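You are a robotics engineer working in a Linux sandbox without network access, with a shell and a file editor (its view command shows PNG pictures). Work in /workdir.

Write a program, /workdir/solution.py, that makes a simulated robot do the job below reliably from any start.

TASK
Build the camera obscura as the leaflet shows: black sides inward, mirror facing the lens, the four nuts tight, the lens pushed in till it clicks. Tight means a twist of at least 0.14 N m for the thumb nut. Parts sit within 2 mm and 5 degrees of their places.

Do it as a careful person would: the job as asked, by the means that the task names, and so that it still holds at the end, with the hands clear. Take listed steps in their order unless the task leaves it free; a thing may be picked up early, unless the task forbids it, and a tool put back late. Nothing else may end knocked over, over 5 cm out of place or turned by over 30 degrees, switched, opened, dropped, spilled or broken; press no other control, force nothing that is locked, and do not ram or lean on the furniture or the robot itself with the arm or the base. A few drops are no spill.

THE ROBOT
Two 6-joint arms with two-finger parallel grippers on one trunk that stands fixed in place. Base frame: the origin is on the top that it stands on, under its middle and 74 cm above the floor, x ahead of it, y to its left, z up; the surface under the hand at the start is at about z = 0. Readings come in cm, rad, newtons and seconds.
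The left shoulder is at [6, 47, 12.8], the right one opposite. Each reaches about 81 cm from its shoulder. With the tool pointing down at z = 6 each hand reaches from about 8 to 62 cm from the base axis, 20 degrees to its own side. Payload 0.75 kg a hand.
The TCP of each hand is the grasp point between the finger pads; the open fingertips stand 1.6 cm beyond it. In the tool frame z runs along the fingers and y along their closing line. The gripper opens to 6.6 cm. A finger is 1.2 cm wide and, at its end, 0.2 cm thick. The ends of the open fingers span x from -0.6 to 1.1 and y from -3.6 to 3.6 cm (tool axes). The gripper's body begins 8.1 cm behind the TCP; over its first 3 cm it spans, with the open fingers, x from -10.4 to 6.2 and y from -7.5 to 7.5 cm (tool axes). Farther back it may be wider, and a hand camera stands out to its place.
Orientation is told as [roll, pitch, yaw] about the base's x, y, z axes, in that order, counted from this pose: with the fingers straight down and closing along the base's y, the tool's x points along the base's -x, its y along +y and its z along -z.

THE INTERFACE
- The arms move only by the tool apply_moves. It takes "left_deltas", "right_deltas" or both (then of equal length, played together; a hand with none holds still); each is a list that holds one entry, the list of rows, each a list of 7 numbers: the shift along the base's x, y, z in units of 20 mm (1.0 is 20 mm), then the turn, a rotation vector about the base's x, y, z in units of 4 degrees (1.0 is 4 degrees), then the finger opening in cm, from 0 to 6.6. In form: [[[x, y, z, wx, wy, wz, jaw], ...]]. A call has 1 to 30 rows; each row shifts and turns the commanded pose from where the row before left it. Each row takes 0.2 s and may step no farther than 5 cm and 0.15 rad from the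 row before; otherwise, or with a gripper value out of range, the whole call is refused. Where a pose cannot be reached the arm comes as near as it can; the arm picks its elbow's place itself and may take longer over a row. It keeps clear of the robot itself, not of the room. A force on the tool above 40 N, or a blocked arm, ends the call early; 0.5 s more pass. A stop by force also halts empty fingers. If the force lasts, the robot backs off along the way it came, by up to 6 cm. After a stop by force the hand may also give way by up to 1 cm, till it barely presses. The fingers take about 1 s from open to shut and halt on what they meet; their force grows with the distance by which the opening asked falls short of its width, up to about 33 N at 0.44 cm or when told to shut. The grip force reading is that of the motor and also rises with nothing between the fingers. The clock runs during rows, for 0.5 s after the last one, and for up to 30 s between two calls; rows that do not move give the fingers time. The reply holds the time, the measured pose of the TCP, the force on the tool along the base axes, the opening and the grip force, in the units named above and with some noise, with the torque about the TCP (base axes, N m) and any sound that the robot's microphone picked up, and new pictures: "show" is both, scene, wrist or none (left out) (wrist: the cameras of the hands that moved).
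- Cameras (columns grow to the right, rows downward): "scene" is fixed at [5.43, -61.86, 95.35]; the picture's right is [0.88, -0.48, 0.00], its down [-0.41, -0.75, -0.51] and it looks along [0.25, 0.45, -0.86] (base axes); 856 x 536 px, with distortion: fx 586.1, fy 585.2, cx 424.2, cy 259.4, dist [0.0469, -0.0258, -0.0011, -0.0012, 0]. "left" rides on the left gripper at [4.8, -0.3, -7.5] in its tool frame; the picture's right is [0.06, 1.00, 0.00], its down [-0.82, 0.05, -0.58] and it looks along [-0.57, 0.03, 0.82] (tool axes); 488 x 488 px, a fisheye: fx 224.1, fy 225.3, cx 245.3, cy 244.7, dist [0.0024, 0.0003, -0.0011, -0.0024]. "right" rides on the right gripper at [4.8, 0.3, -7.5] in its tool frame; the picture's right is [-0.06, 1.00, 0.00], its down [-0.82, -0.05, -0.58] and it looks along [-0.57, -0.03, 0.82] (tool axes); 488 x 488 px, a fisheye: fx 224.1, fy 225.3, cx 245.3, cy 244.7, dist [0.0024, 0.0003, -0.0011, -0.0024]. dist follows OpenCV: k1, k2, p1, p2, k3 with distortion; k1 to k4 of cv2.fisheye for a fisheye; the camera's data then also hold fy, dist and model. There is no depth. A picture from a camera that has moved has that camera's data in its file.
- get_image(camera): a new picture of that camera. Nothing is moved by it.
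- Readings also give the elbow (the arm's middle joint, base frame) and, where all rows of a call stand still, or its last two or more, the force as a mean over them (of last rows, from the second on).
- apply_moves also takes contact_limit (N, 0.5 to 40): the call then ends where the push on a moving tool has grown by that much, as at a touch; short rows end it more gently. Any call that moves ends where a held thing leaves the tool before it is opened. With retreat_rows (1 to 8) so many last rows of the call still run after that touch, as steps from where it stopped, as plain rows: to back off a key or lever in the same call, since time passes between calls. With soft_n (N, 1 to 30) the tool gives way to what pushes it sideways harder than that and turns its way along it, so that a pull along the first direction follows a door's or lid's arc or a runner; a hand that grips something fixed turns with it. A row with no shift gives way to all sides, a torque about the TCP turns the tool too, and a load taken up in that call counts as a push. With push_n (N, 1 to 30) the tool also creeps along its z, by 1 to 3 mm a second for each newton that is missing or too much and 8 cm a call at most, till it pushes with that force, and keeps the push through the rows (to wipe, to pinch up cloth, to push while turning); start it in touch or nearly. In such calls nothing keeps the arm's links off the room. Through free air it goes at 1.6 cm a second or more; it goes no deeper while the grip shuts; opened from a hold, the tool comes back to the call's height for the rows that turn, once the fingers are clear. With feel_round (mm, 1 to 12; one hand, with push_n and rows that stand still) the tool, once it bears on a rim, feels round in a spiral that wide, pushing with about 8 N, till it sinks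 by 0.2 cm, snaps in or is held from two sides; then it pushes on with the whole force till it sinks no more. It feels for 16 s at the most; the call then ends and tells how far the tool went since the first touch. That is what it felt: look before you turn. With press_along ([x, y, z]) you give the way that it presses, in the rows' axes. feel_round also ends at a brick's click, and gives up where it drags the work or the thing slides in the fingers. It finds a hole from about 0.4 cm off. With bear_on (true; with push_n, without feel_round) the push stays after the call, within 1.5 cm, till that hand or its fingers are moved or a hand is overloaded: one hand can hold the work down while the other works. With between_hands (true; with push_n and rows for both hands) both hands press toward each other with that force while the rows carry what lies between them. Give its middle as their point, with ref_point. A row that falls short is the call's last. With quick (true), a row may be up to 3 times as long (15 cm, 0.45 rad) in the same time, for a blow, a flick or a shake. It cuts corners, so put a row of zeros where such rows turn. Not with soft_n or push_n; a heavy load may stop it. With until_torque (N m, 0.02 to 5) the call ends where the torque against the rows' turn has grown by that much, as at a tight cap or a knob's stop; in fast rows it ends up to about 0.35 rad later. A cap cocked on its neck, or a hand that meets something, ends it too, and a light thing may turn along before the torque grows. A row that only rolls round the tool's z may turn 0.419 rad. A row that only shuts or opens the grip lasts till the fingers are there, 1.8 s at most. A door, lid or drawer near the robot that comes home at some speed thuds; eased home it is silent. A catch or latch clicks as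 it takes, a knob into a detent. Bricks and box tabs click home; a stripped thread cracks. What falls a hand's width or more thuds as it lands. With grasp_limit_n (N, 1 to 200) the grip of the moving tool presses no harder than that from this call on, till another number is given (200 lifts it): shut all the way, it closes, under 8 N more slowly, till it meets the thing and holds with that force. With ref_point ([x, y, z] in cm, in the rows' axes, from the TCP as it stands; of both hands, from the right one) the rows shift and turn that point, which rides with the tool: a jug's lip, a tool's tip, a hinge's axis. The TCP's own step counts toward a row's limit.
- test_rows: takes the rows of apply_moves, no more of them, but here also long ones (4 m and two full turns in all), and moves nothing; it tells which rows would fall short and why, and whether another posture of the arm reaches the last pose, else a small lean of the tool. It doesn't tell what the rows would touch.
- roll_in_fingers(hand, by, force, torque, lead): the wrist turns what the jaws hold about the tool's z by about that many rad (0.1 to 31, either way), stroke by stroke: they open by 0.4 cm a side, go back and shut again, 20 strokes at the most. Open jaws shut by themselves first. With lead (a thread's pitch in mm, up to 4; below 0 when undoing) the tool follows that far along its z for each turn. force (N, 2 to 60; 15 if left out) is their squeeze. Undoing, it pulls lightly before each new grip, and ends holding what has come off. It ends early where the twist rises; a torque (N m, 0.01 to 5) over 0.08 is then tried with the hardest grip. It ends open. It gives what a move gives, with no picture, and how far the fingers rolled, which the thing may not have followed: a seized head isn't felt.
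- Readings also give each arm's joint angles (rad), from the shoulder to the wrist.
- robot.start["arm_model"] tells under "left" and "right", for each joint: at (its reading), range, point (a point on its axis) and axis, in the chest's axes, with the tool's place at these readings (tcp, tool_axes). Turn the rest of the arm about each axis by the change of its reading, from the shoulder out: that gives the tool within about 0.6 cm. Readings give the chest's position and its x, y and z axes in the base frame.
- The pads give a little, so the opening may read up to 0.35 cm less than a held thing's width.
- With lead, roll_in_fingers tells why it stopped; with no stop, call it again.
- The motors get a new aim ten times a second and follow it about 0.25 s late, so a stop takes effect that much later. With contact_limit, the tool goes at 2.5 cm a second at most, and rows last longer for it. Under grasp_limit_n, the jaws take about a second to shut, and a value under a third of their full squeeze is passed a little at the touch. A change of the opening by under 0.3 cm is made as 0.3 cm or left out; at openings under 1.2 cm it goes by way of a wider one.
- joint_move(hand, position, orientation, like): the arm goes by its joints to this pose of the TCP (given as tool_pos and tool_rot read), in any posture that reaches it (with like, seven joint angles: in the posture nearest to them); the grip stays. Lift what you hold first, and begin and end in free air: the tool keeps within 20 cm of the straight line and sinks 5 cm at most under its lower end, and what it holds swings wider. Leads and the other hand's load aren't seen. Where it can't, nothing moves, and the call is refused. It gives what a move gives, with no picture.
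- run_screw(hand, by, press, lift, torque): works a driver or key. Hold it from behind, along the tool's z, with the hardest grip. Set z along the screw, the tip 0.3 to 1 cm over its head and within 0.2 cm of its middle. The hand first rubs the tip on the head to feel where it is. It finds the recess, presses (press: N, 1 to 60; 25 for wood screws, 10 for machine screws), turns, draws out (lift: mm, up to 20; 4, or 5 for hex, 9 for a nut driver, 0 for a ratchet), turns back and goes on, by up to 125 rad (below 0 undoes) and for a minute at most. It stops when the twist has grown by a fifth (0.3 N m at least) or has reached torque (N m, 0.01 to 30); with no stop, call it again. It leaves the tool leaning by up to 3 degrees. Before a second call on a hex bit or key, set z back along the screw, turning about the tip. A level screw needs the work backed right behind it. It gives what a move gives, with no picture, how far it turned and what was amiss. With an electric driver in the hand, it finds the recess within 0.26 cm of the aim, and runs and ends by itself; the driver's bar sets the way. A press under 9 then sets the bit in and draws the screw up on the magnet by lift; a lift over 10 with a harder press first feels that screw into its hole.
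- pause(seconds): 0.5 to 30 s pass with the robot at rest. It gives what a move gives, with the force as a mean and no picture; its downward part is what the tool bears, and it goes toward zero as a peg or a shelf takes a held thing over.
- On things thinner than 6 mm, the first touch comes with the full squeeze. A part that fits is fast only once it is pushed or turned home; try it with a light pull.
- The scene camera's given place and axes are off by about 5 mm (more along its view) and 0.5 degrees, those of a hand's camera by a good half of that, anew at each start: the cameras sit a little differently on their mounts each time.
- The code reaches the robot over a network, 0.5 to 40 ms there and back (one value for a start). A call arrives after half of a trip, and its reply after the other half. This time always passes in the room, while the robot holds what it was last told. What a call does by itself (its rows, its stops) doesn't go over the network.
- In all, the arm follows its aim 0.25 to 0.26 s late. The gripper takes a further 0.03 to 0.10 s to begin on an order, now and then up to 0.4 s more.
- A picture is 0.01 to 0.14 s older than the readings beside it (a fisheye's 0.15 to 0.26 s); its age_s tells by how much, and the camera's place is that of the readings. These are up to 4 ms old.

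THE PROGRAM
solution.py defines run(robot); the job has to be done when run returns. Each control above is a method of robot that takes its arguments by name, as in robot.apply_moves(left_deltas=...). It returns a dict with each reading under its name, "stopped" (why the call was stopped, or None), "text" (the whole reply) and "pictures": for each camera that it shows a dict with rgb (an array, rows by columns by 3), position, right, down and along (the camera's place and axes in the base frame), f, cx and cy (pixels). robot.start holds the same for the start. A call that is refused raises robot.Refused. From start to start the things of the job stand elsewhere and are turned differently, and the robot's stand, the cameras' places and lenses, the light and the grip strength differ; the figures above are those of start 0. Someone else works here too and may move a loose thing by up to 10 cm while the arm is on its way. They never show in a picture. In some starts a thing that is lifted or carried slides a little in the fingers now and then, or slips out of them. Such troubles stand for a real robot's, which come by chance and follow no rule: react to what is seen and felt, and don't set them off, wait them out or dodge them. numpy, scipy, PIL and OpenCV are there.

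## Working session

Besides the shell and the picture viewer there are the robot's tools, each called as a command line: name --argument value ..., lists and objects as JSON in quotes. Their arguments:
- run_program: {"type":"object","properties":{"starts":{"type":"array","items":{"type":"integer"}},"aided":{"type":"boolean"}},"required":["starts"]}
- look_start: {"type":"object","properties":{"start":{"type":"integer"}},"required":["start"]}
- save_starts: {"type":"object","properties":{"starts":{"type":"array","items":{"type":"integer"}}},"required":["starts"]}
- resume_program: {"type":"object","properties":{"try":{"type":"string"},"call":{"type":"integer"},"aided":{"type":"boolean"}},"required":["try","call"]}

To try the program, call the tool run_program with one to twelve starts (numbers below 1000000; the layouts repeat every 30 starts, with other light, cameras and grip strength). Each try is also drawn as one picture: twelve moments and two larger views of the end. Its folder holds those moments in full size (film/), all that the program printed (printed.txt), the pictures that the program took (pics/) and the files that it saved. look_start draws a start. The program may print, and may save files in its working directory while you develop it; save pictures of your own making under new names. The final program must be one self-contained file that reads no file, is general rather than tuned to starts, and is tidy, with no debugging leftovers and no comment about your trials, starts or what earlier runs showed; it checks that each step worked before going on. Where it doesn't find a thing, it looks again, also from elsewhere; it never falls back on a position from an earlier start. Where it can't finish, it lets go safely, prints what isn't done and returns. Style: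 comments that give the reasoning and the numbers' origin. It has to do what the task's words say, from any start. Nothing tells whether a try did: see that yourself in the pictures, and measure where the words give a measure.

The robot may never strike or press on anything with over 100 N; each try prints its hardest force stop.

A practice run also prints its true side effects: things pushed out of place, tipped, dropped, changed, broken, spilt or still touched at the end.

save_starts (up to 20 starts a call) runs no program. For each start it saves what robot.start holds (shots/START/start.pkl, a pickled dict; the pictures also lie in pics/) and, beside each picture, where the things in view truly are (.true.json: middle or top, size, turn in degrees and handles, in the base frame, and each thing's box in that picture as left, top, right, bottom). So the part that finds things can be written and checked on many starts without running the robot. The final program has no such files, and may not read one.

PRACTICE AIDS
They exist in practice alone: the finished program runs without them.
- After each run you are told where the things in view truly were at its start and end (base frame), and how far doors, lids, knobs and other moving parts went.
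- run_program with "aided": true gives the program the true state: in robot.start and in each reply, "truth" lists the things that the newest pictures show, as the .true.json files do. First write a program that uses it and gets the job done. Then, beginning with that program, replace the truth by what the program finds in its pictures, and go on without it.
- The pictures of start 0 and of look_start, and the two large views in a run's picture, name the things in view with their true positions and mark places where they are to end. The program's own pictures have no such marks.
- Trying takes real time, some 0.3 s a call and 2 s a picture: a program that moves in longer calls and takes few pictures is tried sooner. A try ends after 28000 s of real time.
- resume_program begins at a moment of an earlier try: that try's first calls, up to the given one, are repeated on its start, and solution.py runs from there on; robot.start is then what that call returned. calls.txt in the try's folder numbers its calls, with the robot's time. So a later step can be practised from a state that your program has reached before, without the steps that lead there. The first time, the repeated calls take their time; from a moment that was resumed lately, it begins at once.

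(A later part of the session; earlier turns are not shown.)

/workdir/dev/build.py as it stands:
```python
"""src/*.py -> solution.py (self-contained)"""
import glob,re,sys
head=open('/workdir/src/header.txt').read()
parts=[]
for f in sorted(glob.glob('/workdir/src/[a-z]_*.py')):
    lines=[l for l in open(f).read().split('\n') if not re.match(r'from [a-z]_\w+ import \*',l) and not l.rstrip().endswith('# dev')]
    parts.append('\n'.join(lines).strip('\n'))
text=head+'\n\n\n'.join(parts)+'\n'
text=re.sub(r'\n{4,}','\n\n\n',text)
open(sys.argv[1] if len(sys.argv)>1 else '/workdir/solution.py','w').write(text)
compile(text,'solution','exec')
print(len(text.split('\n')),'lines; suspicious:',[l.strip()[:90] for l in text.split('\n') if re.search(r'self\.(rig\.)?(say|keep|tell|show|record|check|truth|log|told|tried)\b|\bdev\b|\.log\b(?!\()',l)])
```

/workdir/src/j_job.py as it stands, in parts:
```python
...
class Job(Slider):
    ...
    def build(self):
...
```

```bash
cd /workdir; cp -r src backup/src_0200
cat src/a_geo.py src/b_arm.py src/c_shapes.py
```

```text
import collections
import copy
import functools
import itertools

import cv2
import numpy as np
from scipy.sparse import csr_matrix
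from scipy.sparse.csgraph import dijkstra
from scipy.spatial.transform import Rotation

# ---------------------------------------------------------------- frames (cm, rad)

EYE = np.eye(4)
DEG = np.pi / 180


def frame(place=(0, 0, 0), axes=EYE[:3, :3]):
    T = EYE.copy()
    T[:3, :3], T[:3, 3] = axes, place
    return T


def turn(vector):
    return cv2.Rodrigues(np.array(vector, float))[0]


def twist(six):
    """A shift and a rotation vector as a frame."""
    return frame(six[:3], turn(six[3:]))


def untwist(T):
    return np.r_[T[:3, 3], Rotation.from_matrix(T[:3, :3]).as_rotvec()]


def shift(x=0., y=0., z=0.):
    return frame((x, y, z))


def about(axis, angle):
    c, s, T = np.cos(angle), np.sin(angle), EYE.copy()
    i, j = (axis + 1) % 3, (axis + 2) % 3
    T[i, i], T[i, j], T[j, i], T[j, j] = c, -s, s, c
    return T


def flat(x, y, yaw, z=0.):
    return shift(x, y, z) @ about(2, yaw)


def yaw_of(T):
    return np.arctan2(T[1, 0], T[0, 0])


def inv(T):
    return frame(-T[:3, 3] @ T[:3, :3], T[:3, :3].T)


def at(T, points):
    return np.asarray(points, float) @ T[:3, :3].T + T[:3, 3]


def norm(v):
    return np.sqrt(np.square(v).sum(-1))


def unit(v):
    return v / (norm(v)[..., None] + 1e-12)


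def wrap(angle):
    return (angle + np.pi) % (2 * np.pi) - np.pi


def offset(A, B):
    """The shift and the turn, along the base's axes, that lead from frame A to frame B."""
    return np.r_[B[:3, 3] - A[:3, 3], untwist(B @ inv(A))[3:]]


def moved(T, six):
    return frame(T[:3, 3] + six[:3], turn(six[3:]) @ T[:3, :3])
from a_geo import *

# ---------------------------------------------------------------- arms

DOWN = about(1, np.pi)  # the tool's axes where its orientation reads zero
OPEN = 6.6
# Link lengths and joint ranges as in robot.start["arm_model"], without its locked third joint.
ELBOW_OUT, UPPER_ARM, FOREARM, HAND = 5.95, 30., 30., 19.98
LOW = np.array([-3.05, -1.81, .03, -3.05, -1.83, -3.05])
HIGH = np.array([3.05, 1.22, 3.10, 3.05, 2.15, 3.05])
PLAY = np.array([3, 10.3, 7.5, 2.5, 3, 3.5]) * 1e-3  # the joints' usual dead zones, either way; each arm learns its own
STIFFNESS = np.array([170, 170, 420, 55, 90, 20])  # the N m with which a joint pushes for each rad that it lags its aim
# The true tool differs from the read one by an offset of each joint, a sag of five joints per
# N m of weight, a shift and tilt of the shoulder, and a shift and turn of the tool. These are
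# the expected sizes of those 22 numbers; their values are measured anew with the cameras.
ERROR_SIZE = np.r_[np.array([1, 1.2, 1.5, 3, 3, 3, .1, .3, .8, .8, .8]) * DEG,
                   .6, .3, .6, .3 * DEG, .3 * DEG, .15, .1, .3, [.25 * DEG] * 3]


def links(q):
    """Frames of the upper arm, forearm and tool, seen from the shoulder."""
    upper = about(2, q[0]) @ about(1, q[1])
    fore = upper @ shift(ELBOW_OUT, 0, UPPER_ARM) @ about(1, q[2])
    wrist = fore @ shift(z=FOREARM) @ about(2, q[3]) @ about(1, q[4]) @ about(2, q[5])
    return upper, fore, wrist @ shift(z=HAND)


def joint_angles(T):
    """The elbow-up inverse of links(); None beyond reach."""
    wrist = T[:3, 3] - HAND * T[:3, 2]
    upper, kink = np.hypot(ELBOW_OUT, UPPER_ARM), np.arctan2(ELBOW_OUT, UPPER_ARM)
    cosine = (wrist @ wrist - upper ** 2 - FOREARM ** 2) / (2 * upper * FOREARM)
    if abs(cosine) >= 1:
        return None
    bend, waist = np.arccos(cosine), np.arctan2(wrist[1], wrist[0])
    pitch = (np.arctan2(np.hypot(*wrist[:2]), wrist[2]) - kink
             - np.arctan2(FOREARM * np.sin(bend), upper + FOREARM * cosine))
    M = (about(2, waist) @ about(1, pitch + bend + kink)).T @ T
    return np.array([waist, pitch, bend + kink, np.arctan2(M[1, 2], M[0, 2]),
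                     np.arccos(np.clip(M[2, 2], -1, 1)), np.arctan2(M[2, 1], -M[2, 0])])


def weight_torques(q):
    """About what the links' weight (some 0.8 kg each) twists the joints with, in N m."""
    upper, fore, tool = links(q)
    elbow, wrist = fore[:3, 3], at(fore, (0, 0, FOREARM))
    middles = np.array([.7 * elbow, (elbow + wrist) / 2, at(tool, (-1, 0, 8 - HAND))])
    hinges = [(0, 0 * elbow, upper[:3, 1]), (1, elbow, fore[:3, 1]), (2, wrist, fore[:3, 2]),
              (2, wrist, (fore @ about(2, q[3]))[:3, 1]), (2, wrist, tool[:3, 2])]
    levers = [((middles[first:] - point).sum(0), axis) for first, point, axis in hinges]
    return .08 * np.array([lever[0] * axis[1] - lever[1] * axis[0] for lever, axis in levers])


def droop(q):
    """How far below its command a joint hangs, friction aside. An arm's aim is where its joints would rest without friction."""
    return np.array([0, 4 + 2.8 * weight_torques(q)[0], 6.5, 0, 0, 0]) * 1e-3


class Arm:
    """One arm: its readings, what they truly mean, and where its motors are aimed."""

    def __init__(self, name, start):
        self.name, self.side = name, 1 if name == "left" else -1
        self.shoulder = np.add(start["chest position"], start["arm_model"][name]["point"][1])
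        self.error = np.zeros(len(ERROR_SIZE))
        self.note(start)
        self.aim, self.jaw, self.load = self.q, OPEN, None
        self.play, self.heading = PLAY.copy(), np.zeros(6)
        picture = start["pictures"][name]
        axes = np.stack([picture[key] for key in ("right", "down", "along")], 1)
        self.mount = twist(untwist(inv(self.as_read(self.q)) @ frame(picture["position"], axes)))

    def note(self, reply):
        axes = Rotation.from_euler("xyz", reply[self.name + "_tool_rot"]).as_matrix()
        q = joint_angles(frame(reply[self.name + "_tool_pos"] - self.shoulder, axes) @ DOWN)
        self.q, self.gap = self.q if q is None else q, reply[self.name + "_finger_gap"]

    def stick(self, q):
        """How far each motor's aim has to lead its joint before friction lets go; at the shoulder this grows with the load."""
        return self.play + np.array([0, 1.55e-3 * abs(weight_torques(q)[0]), 0, 0, 0, 0])

    def as_read(self, q):
        return shift(*self.shoulder) @ links(q)[2]

    def stand(self, error):
        return frame(self.shoulder + error[11:14], turn([*error[14:16], 0]))

    def pose(self, q=None, error=None):
        """Where the tool truly is at these readings."""
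        q, error = self.q if q is None else q, self.error if error is None else error
        bent = q + error[:6] + np.r_[0, error[6:11] * weight_torques(q)]
        return self.stand(error) @ links(bent)[2] @ twist(error[16:])

    def angles(self, T):
        """The readings at which the tool is truly at T; None beyond reach."""
        q = joint_angles(inv(self.stand(self.error)) @ T @ inv(twist(self.error[16:])))
        if q is None:
            return None
        q = q - self.error[:6]
        return q - np.r_[0, self.error[6:11] * weight_torques(q)]

    def bearing(self, q, point, force):
        """The aim with which that point of the tool, kept in this posture by what it touches, pushes with this force."""
        levers = np.array([at(self.pose(q + step), point) - at(self.pose(q), point) for step in 1e-5 * np.eye(6)]) / 1e-3
        return q + levers @ force / STIFFNESS + np.clip(levers @ force / .3, -1, 1) * self.stick(q)

    def rows(self, aims):
        """Rows for apply_moves that take the motors' aim through these joint angles, 5 cm and 0.15 rad a row at most."""
        poses, rows = [self.as_read(q) for q in (self.aim, *aims)], []
        for step in map(offset, poses, poses[1:]):
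            pieces = int(max(norm(step[:3]) / 4.9, norm(step[3:]) / .147)) + 1
            rows += [[*(step / pieces / np.repeat([2, 4 * DEG], 3)).tolist(), self.jaw]] * pieces
        return rows
from b_arm import *

# ---------------------------------------------------------------- shapes

TABLE, WOOD, BRASS, BLACK, PALE, HOLE, ANY = range(7)
# Each stuff's usual colour as a share of the table's; ANY (the mirror, glass) may show anything.
TINT = np.array([[1, 1, 1], [.62, .42, .36], [.75, .6, .25], [.2, .21, .25], [.95, 1, 1.15], [.15, .1, .08], [0, 0, 0]])
# A solid is drawn out along one axis; its outline is given in the two that follow (y, z for x).
ALONG = {"x": np.eye(3)[:, [1, 2, 0]], "y": np.eye(3)[:, [2, 0, 1]], "z": np.eye(3)}


def following(points):
    return np.roll(points, -1, 0)


class Prism:
    """A convex outline drawn out from low to high; face is (direction, stuff) for one odd face."""

    def __init__(self, outline, low, high, stuff, axis="z", face=None, top=None):
        axes, count = ALONG[axis], len(outline)
        below = np.c_[outline, np.full(count, low)] @ axes.T
        above = np.c_[top or outline, np.full(count, high)] @ axes.T
        sides = unit(np.cross(following(below) - below, above - below))
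        sides *= np.sign(sides[0] @ (below[0] - below.mean(0)))
        self.normals = np.vstack([sides, -axes[:, 2], axes[:, 2]])
        self.levels = np.r_[(sides * below).sum(1), -low, high]
        self.stuff = np.full(count + 2, stuff)
        if face:
            self.stuff[np.argmax(self.normals @ face[0])] = face[1]
        self.lines = np.stack([np.vstack([below, above, below]), np.vstack([following(below), following(above), above])], 1)

    def hit(self, eye, rays):
        slope = self.normals @ rays.T
        reach = (self.levels - self.normals @ eye)[:, None] / np.where(np.abs(slope) < 1e-9, 1e-9, slope)
        enter = np.where(slope < 0, reach, -np.inf)
        face, near = enter.argmax(0), enter.max(0)
        met = (near > 0) & (near < np.where(slope < 0, np.inf, reach).min(0))
        return np.where(met, near, np.inf), self.normals[face], self.stuff[face]

    def distance(self, points):
        return (self.normals @ points.T - self.levels[:, None]).max(0)

    def outline(self, eye):
        return self.lines


class Rod:
    """A cylinder."""

    def __init__(self, middle, radius, low, high, stuff, axis="z"):
        self.axes, self.middle, self.stuff = ALONG[axis], np.array([*middle, 0.]), stuff
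        self.radius, self.low, self.high = radius, low, high
        angles = np.arange(24) * np.pi / 12
        rings = [self.point(angles, level) for level in (low, high)]
        self.lines = np.stack([np.vstack(rings), np.vstack([following(ring) for ring in rings])], 1)

    def point(self, angles, level):
        local = np.c_[self.radius * np.cos(angles), self.radius * np.sin(angles), np.full(len(angles), level)]
        return (local + self.middle) @ self.axes.T

    def hit(self, eye, rays):
        eye, rays = eye @ self.axes - self.middle, rays @ self.axes
        a, b = np.square(rays[:, :2]).sum(1) + 1e-12, rays[:, :2] @ eye[:2]
        square = b * b - a * (eye[:2] @ eye[:2] - self.radius ** 2)
        root = np.sqrt(np.maximum(square, 0))
        ends = np.array([[self.low - eye[2]], [self.high - eye[2]]]) / np.where(np.abs(rays[:, 2]) < 1e-9, 1e-9, rays[:, 2])
        side, near = (-b - root) / a, np.maximum((-b - root) / a, ends.min(0))
        met = (square > 0) & (near > 0) & (near < np.minimum((root - b) / a, ends.max(0)))
        normals = np.where((side >= near)[:, None], (eye + near[:, None] * rays) * [1, 1, 0] / self.radius,
                           -np.sign(rays) * [0, 0, 1])
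        return np.where(met, near, np.inf), normals @ self.axes.T, np.full(len(rays), self.stuff)

    def distance(self, points):
        points = points @ self.axes - self.middle
        return np.maximum(norm(points[:, :2]) - self.radius, np.maximum(self.low - points[:, 2], points[:, 2] - self.high))

    def outline(self, eye):
        x, y, _ = eye @ self.axes - self.middle
        if np.hypot(x, y) < 1.2 * self.radius:
            return self.lines
        grazing = np.arctan2(y, x) + np.array([1, -1]) * np.arccos(self.radius / np.hypot(x, y))
        return np.vstack([self.lines, np.stack([self.point(grazing, self.low), self.point(grazing, self.high)], 1)])


def spread(lines, lengths, step):
    """Points along these lines, one for each step of the given lengths, and the lines' directions there."""
    ends = np.cumsum(lengths)
    places = np.arange(step / 2, ends[-1], step)
    which = np.searchsorted(ends, places)
    way = lines[which, 1] - lines[which, 0]
    return lines[which, 1] - way * ((ends[which] - places) / lengths[which])[:, None], unit(way)


class Shape:
    def __init__(self, *solids):
        self.solids = solids
        lines = np.vstack([solid.lines for solid in solids])
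        self.low, self.high = lines.min((0, 1)), lines.max((0, 1))
        self.middle = (self.low + self.high) / 2
        self.radius = norm(lines - self.middle).max()
        self.skin = spread(lines, norm(lines[:, 1] - lines[:, 0]), max(.4, self.radius / 20))[0]

    def distance(self, points):
        """At most the points' distance from the shape; below zero inside it."""
        return np.min([solid.distance(points) for solid in self.solids], 0)


class Thing:
    pivot = EYE

    def __init__(self, shape, T, name=""):
        self.shape, self.T, self.name = shape, T, name

    @property
    def middle(self):
        return self.T[:3, :3] @ self.shape.middle + self.T[:3, 3]

    @property
    def members(self):
        return [self]

    def put(self, T):
        self.T = T


class Group:
    """Things that move as one, in the frame of the first."""
    pivot = EYE

    def __init__(self, *members):
        self.members = list(members)

    @property
    def T(self):
        return self.members[0].T

    def put(self, T):
        change = twist(untwist(T @ inv(self.T)))
        for member in self.members:
            member.T = change @ member.T


def corners(x, y):
    x, y = [(-a, a) if np.isscalar(a) else a for a in (x, y)]
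    return [(x[0], y[0]), (x[1], y[0]), (x[1], y[1]), (x[0], y[1])]


def box(x, y, z, stuff, **more):
    """x and y are spans, or half widths about zero."""
    return Prism(corners(x, y), *z, stuff, **more)


def fence(x, inner, outer, z, stuff):
    """Four walls round a square whose middle is at this x."""
    return [box((x - outer, x + outer), y, z, stuff) for y in ((-outer, -inner), (inner, outer))] + \
           [box((x + a, x + b), inner, z, stuff) for a, b in ((-outer, -inner), (inner, outer))]


def panel(half):
    return box(half, .2, (0, PANEL_HEIGHT), WOOD, face=((0, 1, 0), BLACK))


# The kit's parts, measured in close pictures. Each has z = 0 at its underside. The base's -x is the lens end.
RODS = [(7.2, 4.3), (7.2, -4.3), (-7.2, -4.3), (-7.2, 4.3)]
FLOOR, POCKET, ROD_TOP, PANEL_HEIGHT, BORE, WINDOW, KNOB = 1.8, 1.4, 11., 7.6, 3.8, 2., -3.65
BASE = Shape(box(9.5, 6.4, (0, POCKET), WOOD), box(9.25, 6.15, (POCKET, FLOOR), WOOD), box(6, 4, (FLOOR, FLOOR + .01), BLACK),
             *fence(WINDOW, 2.77, 3.07, (FLOOR, 2.2), BRASS), *[Rod(place, .2, FLOOR, ROD_TOP, BRASS) for place in RODS])
MIRROR = Shape(Prism([(0, -2.7), (0, 2.7), (6.2, 2.7), (.9, -2.7)], -2.7, 2.7, BLACK, "y"),
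               Prism([(1, -2.56), (6.02, 2.56), (6.08, 2.56), (1.06, -2.56)], -2.5, 2.5, ANY, "y"))
POST = Shape(*[box(x, y, (0, 8), WOOD) for x, y in (  # grooved on its +x and +y faces
    ((-1.1, .6), (-1.1, .6)), ((.6, 1.1), (-1.1, -.25)), ((-1.1, -.25), (.6, 1.1)), ((.6, 1.1), (.25, 1.1)), ((.25, .6), (.6, 1.1)))],
    Rod((0, 0), .3, -.005, 8.005, HOLE))
SIDE, END = Shape(panel(6.55)), Shape(panel(3.65))
BOARD = Shape(panel(3.65), Rod((BORE, 0), 1.8, -1.2, -.2, BRASS, "y"), Rod((BORE, 0), 1.53, -1.205, .205, ANY, "y"))
PLATE = Shape(*[box(x, y, (0, .8), WOOD) for x, y in (
    ((-8.3, -.6), 5.4), ((4.6, 8.3), 5.4), ((-.6, 4.6), (2.6, 5.4)), ((-.6, 4.6), (-5.4, -2.6)))],
    *fence(WINDOW, 2.98, 3.23, (.8, 1.32), BRASS), Rod((KNOB, 0), .88, 1.4, 2.75, BRASS),
    *[Rod(place, .3, .75, .805, HOLE) for place in RODS])
NUT = Shape(Rod((0, 0), 1, 0, 1.2, BRASS), Rod((0, 0), .23, 1.1, 1.205, HOLE))
SCREEN = Shape(*fence(0, 2.5, 2.9, (0, 1.4), WOOD), box(2.5, 2.5, (0, .8), PALE))
HOOD = Shape(box((-3.6, -3.33), 3.6, (0, 5.5), BLACK), box((3.33, 3.6), 3.33, (0, 2.15), BLACK),
             *[Prism([(0, -3.33), (0, 3.6), (2, 3.6), (5.5, -1.3), (5.5, -3.33)], *y, BLACK, "y") for y in ((-3.6, -3.33), (3.33, 3.6))])
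STAND = Shape(box(3, 3, (0, .75), WOOD), *[box(3, y, (.75, 1.8), WOOD) for y in ((.26, 1.16), (-1.16, -.26))])
# The lens alone has its origin on its axis, where the spigot begins.
LENS = Shape(Rod((0, 0), 1.85, -2.8, 0, BRASS, "x"), Rod((0, 0), 1.95, -3.5, -2.8, BRASS, "x"),
             Rod((0, 0), 1.45, 0, 1.18, BRASS, "x"), Rod((0, 0), 1.59, -3.505, -3.4, BLACK, "x"))
CRADLE = Shape(box((-3.8, .3), 2.8, (0, .6), WOOD), *[box((-3.8, .3), y, (.6, 1.62), WOOD) for y in ((2.04, 2.8), (-2.8, -2.04))])
# The leaflet is an A3 sheet on a wedge, with 1 cm to spare. It is told by its three rows of four brown drawings.
LEAFLET = Shape(Prism([(0, -1), (0, 15), (28, 15), (28, 13.5)], -22.2, 22.2, ANY, "y"))
DRAWN_AT = (3.1, 10.7, 18.6)
DRAWINGS = Shape(*[box((.52 * z - .3, .52 * z + .3), (y - 2, y + 2), (z - 1, z + 1), WOOD) for z in DRAWN_AT for y in (-15.3, -5, 5, 15.6)])

# The robot, as far as it hides things or could touch them.
TIP = 1.7  # how far the fingers end beyond the TCP
RAIL = box((-4, 3), 8, (-11, -7.9), ANY)  # what the hand's own camera sees of the palm
RAIL_SHAPE = Shape(RAIL)
PALM = Shape(box((-10.4, 6.2), 7.5, (-12, -8.1), ANY), box((3.6, 6), 1.6, (-8.1, -7), ANY), box((-8, 5), 5, (-24, -12), ANY))
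LINKS = Shape(box((-3.5, 4), 5.5, (-4, UPPER_ARM + 4), ANY)), Shape(box(4, 4.5, (-4, FOREARM + 3), ANY))
ARM_FOOT = Shape(Rod((0, 0), 11.3, 0, 2, ANY), Rod((0, 0), 7.5, 2, 16, ANY), box((-17, 0), 5, (0, 8), ANY))
MAST = Shape(Rod((0, 0), 4.9, 0, 4.5, ANY), Rod((0, 0), 4.2, 4.5, 6.5, ANY), Rod((0, 0), 3.1, 6.5, 12.5, ANY))
POLE = Shape(Prism(corners((-2, 1.5), 1.7), 10, 60, ANY, top=corners((-19, -15.5), 1.7)))  # leans back from the mast


def fingers(gap):
    """The two tapered blades, and the thicker roots behind them."""
    blades, roots = [], []
    for side in (1, -1):
        def section(x, y):
            return corners(x, side * (gap / 2 + np.array(y)))
        blades.append(Prism(section((-2.36, 1.94), (.585, 2.73)), -4.3, TIP, BLACK, top=section((-.23, .76), (0, .18))))
        roots.append(Prism(section((-2.5, 3.45), (.2, 2.9)), -8.2, -4.3, ANY, top=section((-2.5, 3.3), (.2, 2.8))))
    return blades, roots


@functools.cache
def finger_shape(gap):
    return Shape(*sum(fingers(gap), []))


def hand_parts(tool, gap):
    return [Thing(finger_shape(round(gap, 1)), tool, "fingers"), Thing(PALM, tool, "palm")]


def arm_parts(arm, q):
    return [Thing(shape, shift(*arm.shoulder) @ T, "arm") for shape, T in zip(LINKS, links(q))]


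def clearance(movers, obstacles, far=4.):
    """About the least distance between two sets of things, as far as it is under far."""
    middles = np.reshape([obstacle.middle for obstacle in obstacles], (-1, 3))
    for mover in movers:
        gaps = norm(middles - mover.middle) - [mover.shape.radius + obstacle.shape.radius for obstacle in obstacles]
        for obstacle, gap in zip(obstacles, gaps):
            for a, b in ((mover, obstacle), (obstacle, mover)) if gap < far else ():
                points = at(inv(a.T) @ b.T, b.shape.skin)
                near = points[((points > a.shape.low - far) & (points < a.shape.high + far)).all(1)]
                if len(near):
                    far = min(far, a.shape.distance(near).min())
    return far


def lowest(thing):
    return at(thing.T, thing.shape.skin)[:, 2].min()
```

```bash
cd /workdir; cat src/f_rig.py src/g_survey.py
```

```text
from e_find import *

# ---------------------------------------------------------------- moving


class Trouble(Exception):
    """A step did not work."""


class Stuck(Exception):
    """The job cannot go on."""


class Lost(Trouble):
    """A part is not where it was thought to be."""

    def __init__(self, part):
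        super().__init__("the " + part.name + " is lost")
        self.part = part


FINE = np.array([.6, 1.5, .8, 1.5, 1.5, 2]) * 1e-3  # a joint this near its goal is left alone (about 0.4 mm each)
HOME = np.array([0, -.35, 1.75, 0, 1.74, 0])  # the hand 28 cm ahead of its shoulder, pointing down from 28 cm
STRAIGHT = np.arctan2(ELBOW_OUT, UPPER_ARM)  # the elbow's reading when the arm is stretched


def strain(q):
    """How awkward a posture is: 0 when easy, infinite when too near a joint's end or full stretch."""
    if q is None or (q < LOW + .07).any() or (q > HIGH - .07).any() or q[2] < STRAIGHT + 20 * DEG or q[4] < .3:
        return np.inf
    return (max(0, STRAIGHT + 50 * DEG - q[2]) / (15 * DEG)) ** 2 + (max(0, abs(q[3]) - .9) / .5) ** 2


def within_reach(arm, T):
    q = arm.angles(T)
    if q is None:
        raise Trouble("a pose is out of reach")
    return q


def raised(q, height):
    """The posture with the wrist that much higher, drawn in as far as reach demands."""
    T = links(q)[2]
    wrist = T[:3, 3] - HAND * T[:3, 2]
    top = wrist[2] + height
    radius = min(norm(wrist[:2]), np.sqrt(max(max(norm(wrist), 57) ** 2 - top ** 2, 100)))
    higher = joint_angles(shift(*(unit(wrist[:2]) * radius - wrist[:2]), height) @ T)
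    if higher is None:
        return q
    higher[5] = q[5] + wrap(higher[5] - q[5])
    return np.clip(higher, LOW + .07, HIGH - .07)


def detour(start, goal, free):
    """Grows random trees of free moves from both ends, upward and toward the drawn-in posture, till they meet."""
    trees, dice = ([[start]], [[goal]]), np.random.default_rng(0)
    for side in (0, 1) * 150:
        chain = trees[side][dice.integers(len(trees[side]))]
        via = raised(chain[-1], dice.uniform(0, 8))
        via = via + dice.uniform(0, 1) ** 2 * (HOME - via) * [.3, 1, 1, 1, 1, 0] + dice.normal(0, [.1, .04, .06, .06, .06, .3])
        if (via > LOW + .07).all() and (via < HIGH - .07).all() and strain(via) < np.inf and free([chain[-1], via]):
            trees[side].append(chain + [via])
            other = min(trees[1 - side], key=lambda other: norm((other[-1] - via) * [3, 3, 2, 1, 1, .5]))
            if free([via, other[-1]]):
                way = (chain + [via] + other[::-1])[::1 - 2 * side]
                for k in range(len(way) - 2, 0, -1):
                    if free([way[k - 1], way[k + 1]]):
                        del way[k]
                return way
    return None


class Rig:
    """The robot with its two arms, and the things that it has to keep clear of."""

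    def __init__(self, robot):
        self.robot, self.reply, self.things, self.clicks = robot, robot.start, [], 0
        self.floor = ROD_TOP  # till all things are found, the hands stay above the tallest
        self.left, self.right = self.arms = [Arm(name, robot.start) for name in ("left", "right")]
        self.fixed = [Thing(MAST, EYE, "mast"), Thing(POLE, EYE, "mast"), *[Thing(ARM_FOOT, shift(*arm.shoulder[:2]), "foot") for arm in self.arms]]

    def other(self, arm):
        return self.right if arm is self.left else self.left

    def call(self, control, **arguments):
        self.reply = getattr(self.robot, control)(**arguments)
        self.clicks += any(sound in self.reply["text"] for sound in ("click", "snap"))
        if "heard" in self.reply["text"]: self.say(*[line for line in self.reply["text"].split("\n") if "heard" in line])  # dev
        for arm in self.arms:
            arm.note(self.reply)
        return self.reply

    def send(self, aims, still=0, show="none", **options):
        """Takes each arm's motors through its list of aims. False if the call was stopped."""
        rows = {arm: arm.rows(path) for arm, path in aims.items()}
        count = max(map(len, rows.values())) + still
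        rows = {arm: (some + [[0] * 6 + [arm.jaw]] * count)[:count] for arm, some in rows.items()}
        for first in range(0, count, 30):
            deltas = {arm.name + "_deltas": [some[first:first + 30]] for arm, some in rows.items()}
            reply = self.call("apply_moves", show=show if first + 30 >= count else "none", **deltas, **options)
            if reply["stopped"] or "out of reach" in reply["text"]:
                print("   stop:", reply["stopped"], [line[:150] for line in reply["text"].split("\n") if "reach" in line])  # dev
                for arm in aims:
                    arm.aim = arm.q + droop(arm.q)
                if "left the tool" in reply["text"]:  # the fingers need time to show whether they are empty
                    self.call("pause", seconds=1.5)
                    self.check_grips()
                return False
        for arm, path in aims.items():
            arm.aim = path[-1] if len(path) else arm.aim
        self.check_grips()
        return True

    def check_grips(self):
        for arm in self.arms:
            if arm.load and arm.gap < .4 * arm.width:
                part, arm.load = arm.load, None
                part.T = arm.pose() @ arm.hold
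                raise Lost(part)

    def follow(self, paths, free=True, **options):
        """Moves along joint paths, each aim leading its joint by what friction holds back.

        The aim drifts a little with every row. In free air it is therefore reckoned anew from where the joints stop,
        and a joint that falls short after turning back shows that its dead zone is wider than thought.
        """
        before, aims, ways = {arm: arm.q for arm in paths}, {}, {}
        for arm, path in paths.items():
            ways[arm] = np.clip(np.diff([arm.q, *path], axis=0) * len(path) / FINE / 1.5, -1, 1)
            ways[arm] *= np.abs(ways[arm]) > .66
            aims[arm] = path + ways[arm] * arm.stick(path[-1])
        done = self.send(aims, **options)
        for arm, path in paths.items():
            way, short = ways[arm][-1], path[-1] - arm.q
            sliding = (np.abs(arm.q - before[arm]) > FINE) & (np.abs(way) == 1) & done & free
            if len(path) < 4:
                arm.play = np.maximum(arm.play + .12 * sliding * (way == -arm.heading) * np.clip(short * way, -.008, .008), .001)
            arm.heading = np.where(sliding, way, arm.heading * (way == 0))
            if done and free:
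                lead = arm.stick(arm.q)
                arm.aim = np.where(sliding, arm.aim - short * (1 if len(path) > 1 else .6), np.clip(arm.aim, arm.q - lead, arm.q + lead))
        return done

    def line(self, arm, T, step=1.5):
        """Joint angles along the straight way to a pose."""
        start = arm.pose()
        way = offset(start, T)
        count = int(max(norm(way[:3]) / step, norm(way[3:]) / .1)) + 1
        path = [arm.angles(moved(start, way * (k + 1) / count)) for k in range(count)]
        if any(q is None or (q < LOW).any() or (q > HIGH).any() or abs(q[5] - arm.q[5]) > 2 for q in path):
            raise Trouble("a straight move is out of reach")

    def glide(self, arm, T, step=1.5, **options):
        return self.follow({arm: self.line(arm, T, step)}, **options)

    def approach(self, arm, T, point, spare=.006, **options):
        """A short move to pose T. If the shoulder, by far the stickiest joint, would turn by less than spare, it
        rests, and the other joints bring this point of the tool to its place."""
        path = self.line(arm, T)
        if len(path) == 1 and abs(path[0, 1] - arm.q[1]) < spare:
            joints, weight, here = [0, 2, 3, 4, 5], np.repeat([1, 6], 3), arm.pose() @ shift(*point)
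            levers = np.array([offset(here, arm.pose(arm.q + step) @ shift(*point)) for step in 1e-5 * np.eye(6)[joints]]) / 1e-5
            change = np.linalg.lstsq((levers * weight).T, offset(here, T @ shift(*point)) * weight, rcond=.02)[0]
            path = np.array([arm.q + np.insert(change, 1, 0)])
        return self.follow({arm: path}, **options)

    def settle(self, arm, T, within=.1, point=(0, 0, 0), rounds=8):
        """Corrects in free air till that point of the tool is so near its place; in height twice as much is let pass."""
        for _ in range(rounds):
            miss = (at(arm.pose(), point) - at(T, point)) * [1, 1, .5]
            if norm(miss) < within and norm(offset(arm.pose(), T)[3:]) < .4 * DEG + within / 20:
                return True
            self.approach(arm, T, point)
        return False

    def levers(self, arm, hold, ways, joints=(0, 3, 4, 5), weight=(1, 1, .3, 3, 3, 10)):
        """The turns of these joints, by default waist and wrist, that shift and turn the frame that the tool holds in these ways."""
        steps, here = np.eye(6)[list(joints)], inv(arm.pose() @ hold)
        levers = np.array([untwist(here @ arm.pose(arm.q + step) @ hold) for step in 1e-5 * steps]) / 1e-5
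        return np.multiply(ways, weight) @ np.linalg.pinv(levers * weight) @ steps

    def stroke(self, arm, hold, ways, path=None, **options):
        """Takes the frame that the tool holds through small shifts and turns, a row each.
        Shoulder and elbow are too sticky for that; they may follow a path of their own."""
        aims = (arm.q if path is None else path) + self.levers(arm, hold, ways, **options)
        return self.send({arm: aims + np.sign(np.diff([arm.q, *aims], axis=0).round(5)) * arm.stick(arm.q)}, 1)

    def grip(self, arm, opening, still=1, **options):
        arm.jaw = opening
        return self.send({arm: []}, still, **options)

    def body(self, arm, q, gap=None):
        """The hand and what it holds."""
        tool = arm.pose(q)
        held = [Thing(arm.load.shape, tool @ arm.hold, arm.load.name)] if arm.load else []
        return hand_parts(tool, arm.gap if gap is None else gap) + held

    def robot_parts(self, arm):
        """What this arm's hand and camera have to reckon with of the robot."""
        other = self.other(arm)
        return self.fixed + arm_parts(other, other.q) + self.body(other, other.q)

    def room(self, arm, q, far=4.):
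        """How far the hand, its load and the forearm are from everything in this posture."""
        body, (upper, fore) = self.body(arm, q), arm_parts(arm, q)
        obstacles = self.things + self.robot_parts(arm)
        far = clearance(body, obstacles + [upper], min(far, min(map(lowest, body)) - self.floor))
        return clearance([fore], obstacles, far)

    def sweep(self, arm, postures, pace=1.):
        """Joint angles, row by row, straight through these postures: 3.5 cm or 0.12 rad a row at most."""
        path = []
        for a, b in zip(postures, postures[1:]):
            poses = [links(q)[2] for q in np.linspace(a, b, 7)]
            ways = np.array([offset(*pair) for pair in zip(poses, poses[1:])]) * 6 / pace
            path += list(np.linspace(a, b, int(max(norm(ways[:, :3]).max() / 3.5, norm(ways[:, 3:]).max() / .12)) + 2)[1:])

    def route(self, arm, goal):
        """A way to this posture that keeps 2.5 cm from things, or as far as its nearer end allows."""
        start = arm.q
        ends = [(links(q)[2][:3, 3], self.room(arm, q, 2.5)) for q in (start, goal)]

        def clear(q):
            need = min(2.5, *[room - .15 + .15 * norm(links(q)[2][:3, 3] - place) for place, room in ends])
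            return self.room(arm, q, need) >= need

        def free(way):
            path = self.sweep(arm, way)
            return all(clear(q) for q in path[::2]) and all(clear(q) for q in path[1::2])

        ways = [[start, goal], *[[start, raised(start, h), raised(goal, h), goal] for h in (4, 8, 13, 19)]]
        way = next(filter(free, ways), None) or detour(start, goal, free)
        if way is None:
            raise Trouble("no clear way for the " + arm.name + " arm")
        return self.sweep(arm, way, .8 if arm.load else 1)

    def travel(self, arm, goal, **options):
        for _ in range(3):  # on a long way the aim may drift out of reach
            if self.follow({arm: self.route(arm, goal)}, **options):
                return
            if self.reply["stopped"]:
                break
        raise Trouble("the " + arm.name + " arm was stopped on its way")

    def park(self, arm):
        if np.abs(arm.q - HOME)[:5].max() > .2:
            self.travel(arm, np.r_[HOME[:5], arm.q[5]])

    def view(self, arm):
        """The view in the last reply."""
        robot = [part for part in self.robot_parts(arm) if part.name not in KINDS]
        return View(arm, self.reply["pictures"][arm.name], robot + arm_parts(arm, arm.q)[:1])

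    def snap(self, arm):
        self.send({arm: []}, 1, "wrist")
        return self.view(arm)

    def vantage(self, arm, point, distance, yaw):
        """An easy, clear posture with that point in the open part of the picture, the hand turned about so."""
        outward, choices = unit(np.r_[point[:2] - arm.shoulder[:2], 0]), []
        for lean, extra in itertools.product((0, 12, 24, 36, 48), (0, .3, -.3)):
            axes = turn(np.cross(outward, [0, 0, 1]) * lean * DEG) @ (about(2, yaw + extra) @ DOWN)[:3, :3]
            eye = point - distance * axes @ unit(np.array([-.08, 0, 1]))
            q = arm.angles(frame(eye - axes @ arm.mount[:3, 3], axes))
            choices.append((strain(q) + (lean / 25) ** 2 + abs(extra), q))
        for cost, q in sorted(choices, key=lambda choice: choice[0]):
            if cost < np.inf and self.room(arm, q) >= 3:
                return q
        return None

    def look_at(self, arm, point, distance, roll=0.):
        """A list with a view of that point, or an empty one if the arm cannot get there."""
        q = self.vantage(arm, point, distance, np.arctan2(*(point - arm.shoulder)[1::-1]) - roll)
        try:
            return [] if q is None else [self.look_from(arm, q)]
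        except Trouble:
            return []

    def look_from(self, arm, q):
        # A picture is up to 0.26 s old, so the hand rests for two rows first.
        self.travel(arm, q, still=2, show="wrist")
        return self.view(arm)
from f_rig import *

# ---------------------------------------------------------------- the survey

# Where the left hand looks from at first (the right one mirrors it): x, y, z, then yaw and two leans in degrees.
# All lie above the parts and short of the leaflet. The turns vary widely so that each joint's error shows.
SWEEP = [(4, 22, 24, -20, 0, 0), (17, 11, 24, -110, 0, 10), (26, -1, 24, -60, -20, 0), (35, 5, 24, 20, -10, 18),
         (33, 14, 21, -120, 10, -15), (41, 25, 24, -80, 0, -15), (28, 26, 27, -20, -10, 10), (16, 24, 24, 30, 5, -10),
         (24, 35, 24, -15, -5, 0), (36, 41, 23, -60, -10, -10), (31, 54, 25, 30, 10, 5)]
FAR = [(55, 27), (52, 52)]  # looked at once the leaflet's place is known


class Surveyor(Rig):
    def sweep_views(self, extra):
        """One hand sweeps outward while the other sweeps inward."""
        def posture(arm, x, y, z, yaw, pitch, roll):
            return arm.angles(flat(x, arm.side * y, arm.side * (yaw + extra) * DEG, z) @ DOWN @ about(1, pitch * DEG) @ about(0, arm.side * roll * DEG))

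        self.park(self.right)
        views = []
        for places in zip(SWEEP, SWEEP[::-1]):
            self.follow({arm: self.sweep(arm, [arm.q, posture(arm, *place)]) for arm, place in zip(self.arms, places)}, still=2, show="wrist")
            views += [self.view(arm) for arm in self.arms]
        return views

    def find_base(self):
        """Finds the base and the leaflet, and with the base a first calibration of the arms. Gives all views taken."""
        def sight(views):
            return {view: seen for view in views for seen in [sight_base(view)] if seen is not None}

        for extra in (0, 35):
            views = self.sweep_views(extra)
            for arm in self.arms:
                centre_camera(arm, [view for view in views if view.arm is arm])
            sightings = sight(views)
            if sightings:
                break
        else:
            raise Stuck("the base is nowhere to be seen")
        self.base = calibrate(views, sightings)
        self.things = [self.base, self.find_leaflet(views)]
        for arm in (self.right, self.left):
            self.park(self.other(arm))
            for roll in np.array([130, 60, -60, -130, 0]) * DEG * np.sign(arm.q[5]):
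                if sum(view.arm is arm for view in sightings) < 6:
                    more = self.look_at(arm, at(self.base.T, (0, 0, 2)), 28, roll)
                    views += more
                    sightings.update(sight(more))
            for x, y in FAR:
                views += self.look_at(arm, np.array([x, arm.side * y, 0]), 30)
        self.base = calibrate(views, sightings)
        self.things = [self.base, self.find_leaflet(views)]
        return views

    def find_leaflet(self, views):
        return Thing(LEAFLET, Search(views, [self.base]).guesses(PRINT, (53, 0), (18, 40), 1)[0][1], "leaflet")

    def parts(self, name=None):
        return [thing for thing in self.things if isinstance(thing, Part) and name in (None, thing.name)]

    def missing(self, names):
        return [KINDS[name] for name in names for _ in range(KINDS[name].count - len(self.parts(name)))]

    def seek(self, views, calibrate=False):
        """Finds the parts that are missing. What the views leave unexplained is looked at again, from nearer and from other
        sides, and after each round of looks a poorer likeness will do."""
        lacking, looks, visited, self.floor = None, 0, [], ROD_TOP
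        while lacking != []:
            search = Search(views, self.things)
            tipped = not calibrate or lacking is not None
            found = [part for family in FAMILIES for part in search.find(self.missing(family), tipped, .55 - .05 * looks)]
            self.things = search.known
            lacking = self.missing(KINDS)
            if calibrate:
                loose = {part: part.kind.play for part in self.parts()}
                adjust(views, loose, [thing for thing in self.things if thing not in loose], (4, 3, 2, 1.5), calibrate=True)
            print("seek", looks, len(views), "missing", [kind.name[:6] for kind in lacking], [(p.name, p.middle.round(), p.marks) for p in found if looks])  # dev
            if lacking and not found:  # otherwise the better calibration may be enough
                if looks == 4:
                    raise Stuck("not found: " + ", ".join(kind.name for kind in lacking))
                looks += 1
                for point in search.riddles(lacking, self.fixed, visited):
                    views = views + self.look_round(point, 22, np.array([-90, 10]) + 40 * looks)
                    visited.append(point)
        self.floor = 0

    def look_round(self, point, distance, rolls):
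        """Views of that point from the nearer hand."""
        arm = self.left if point[1] > 0 else self.right
        self.park(self.other(arm))
        return [view for roll in rolls for view in self.look_at(arm, point, distance, roll * DEG)]
```

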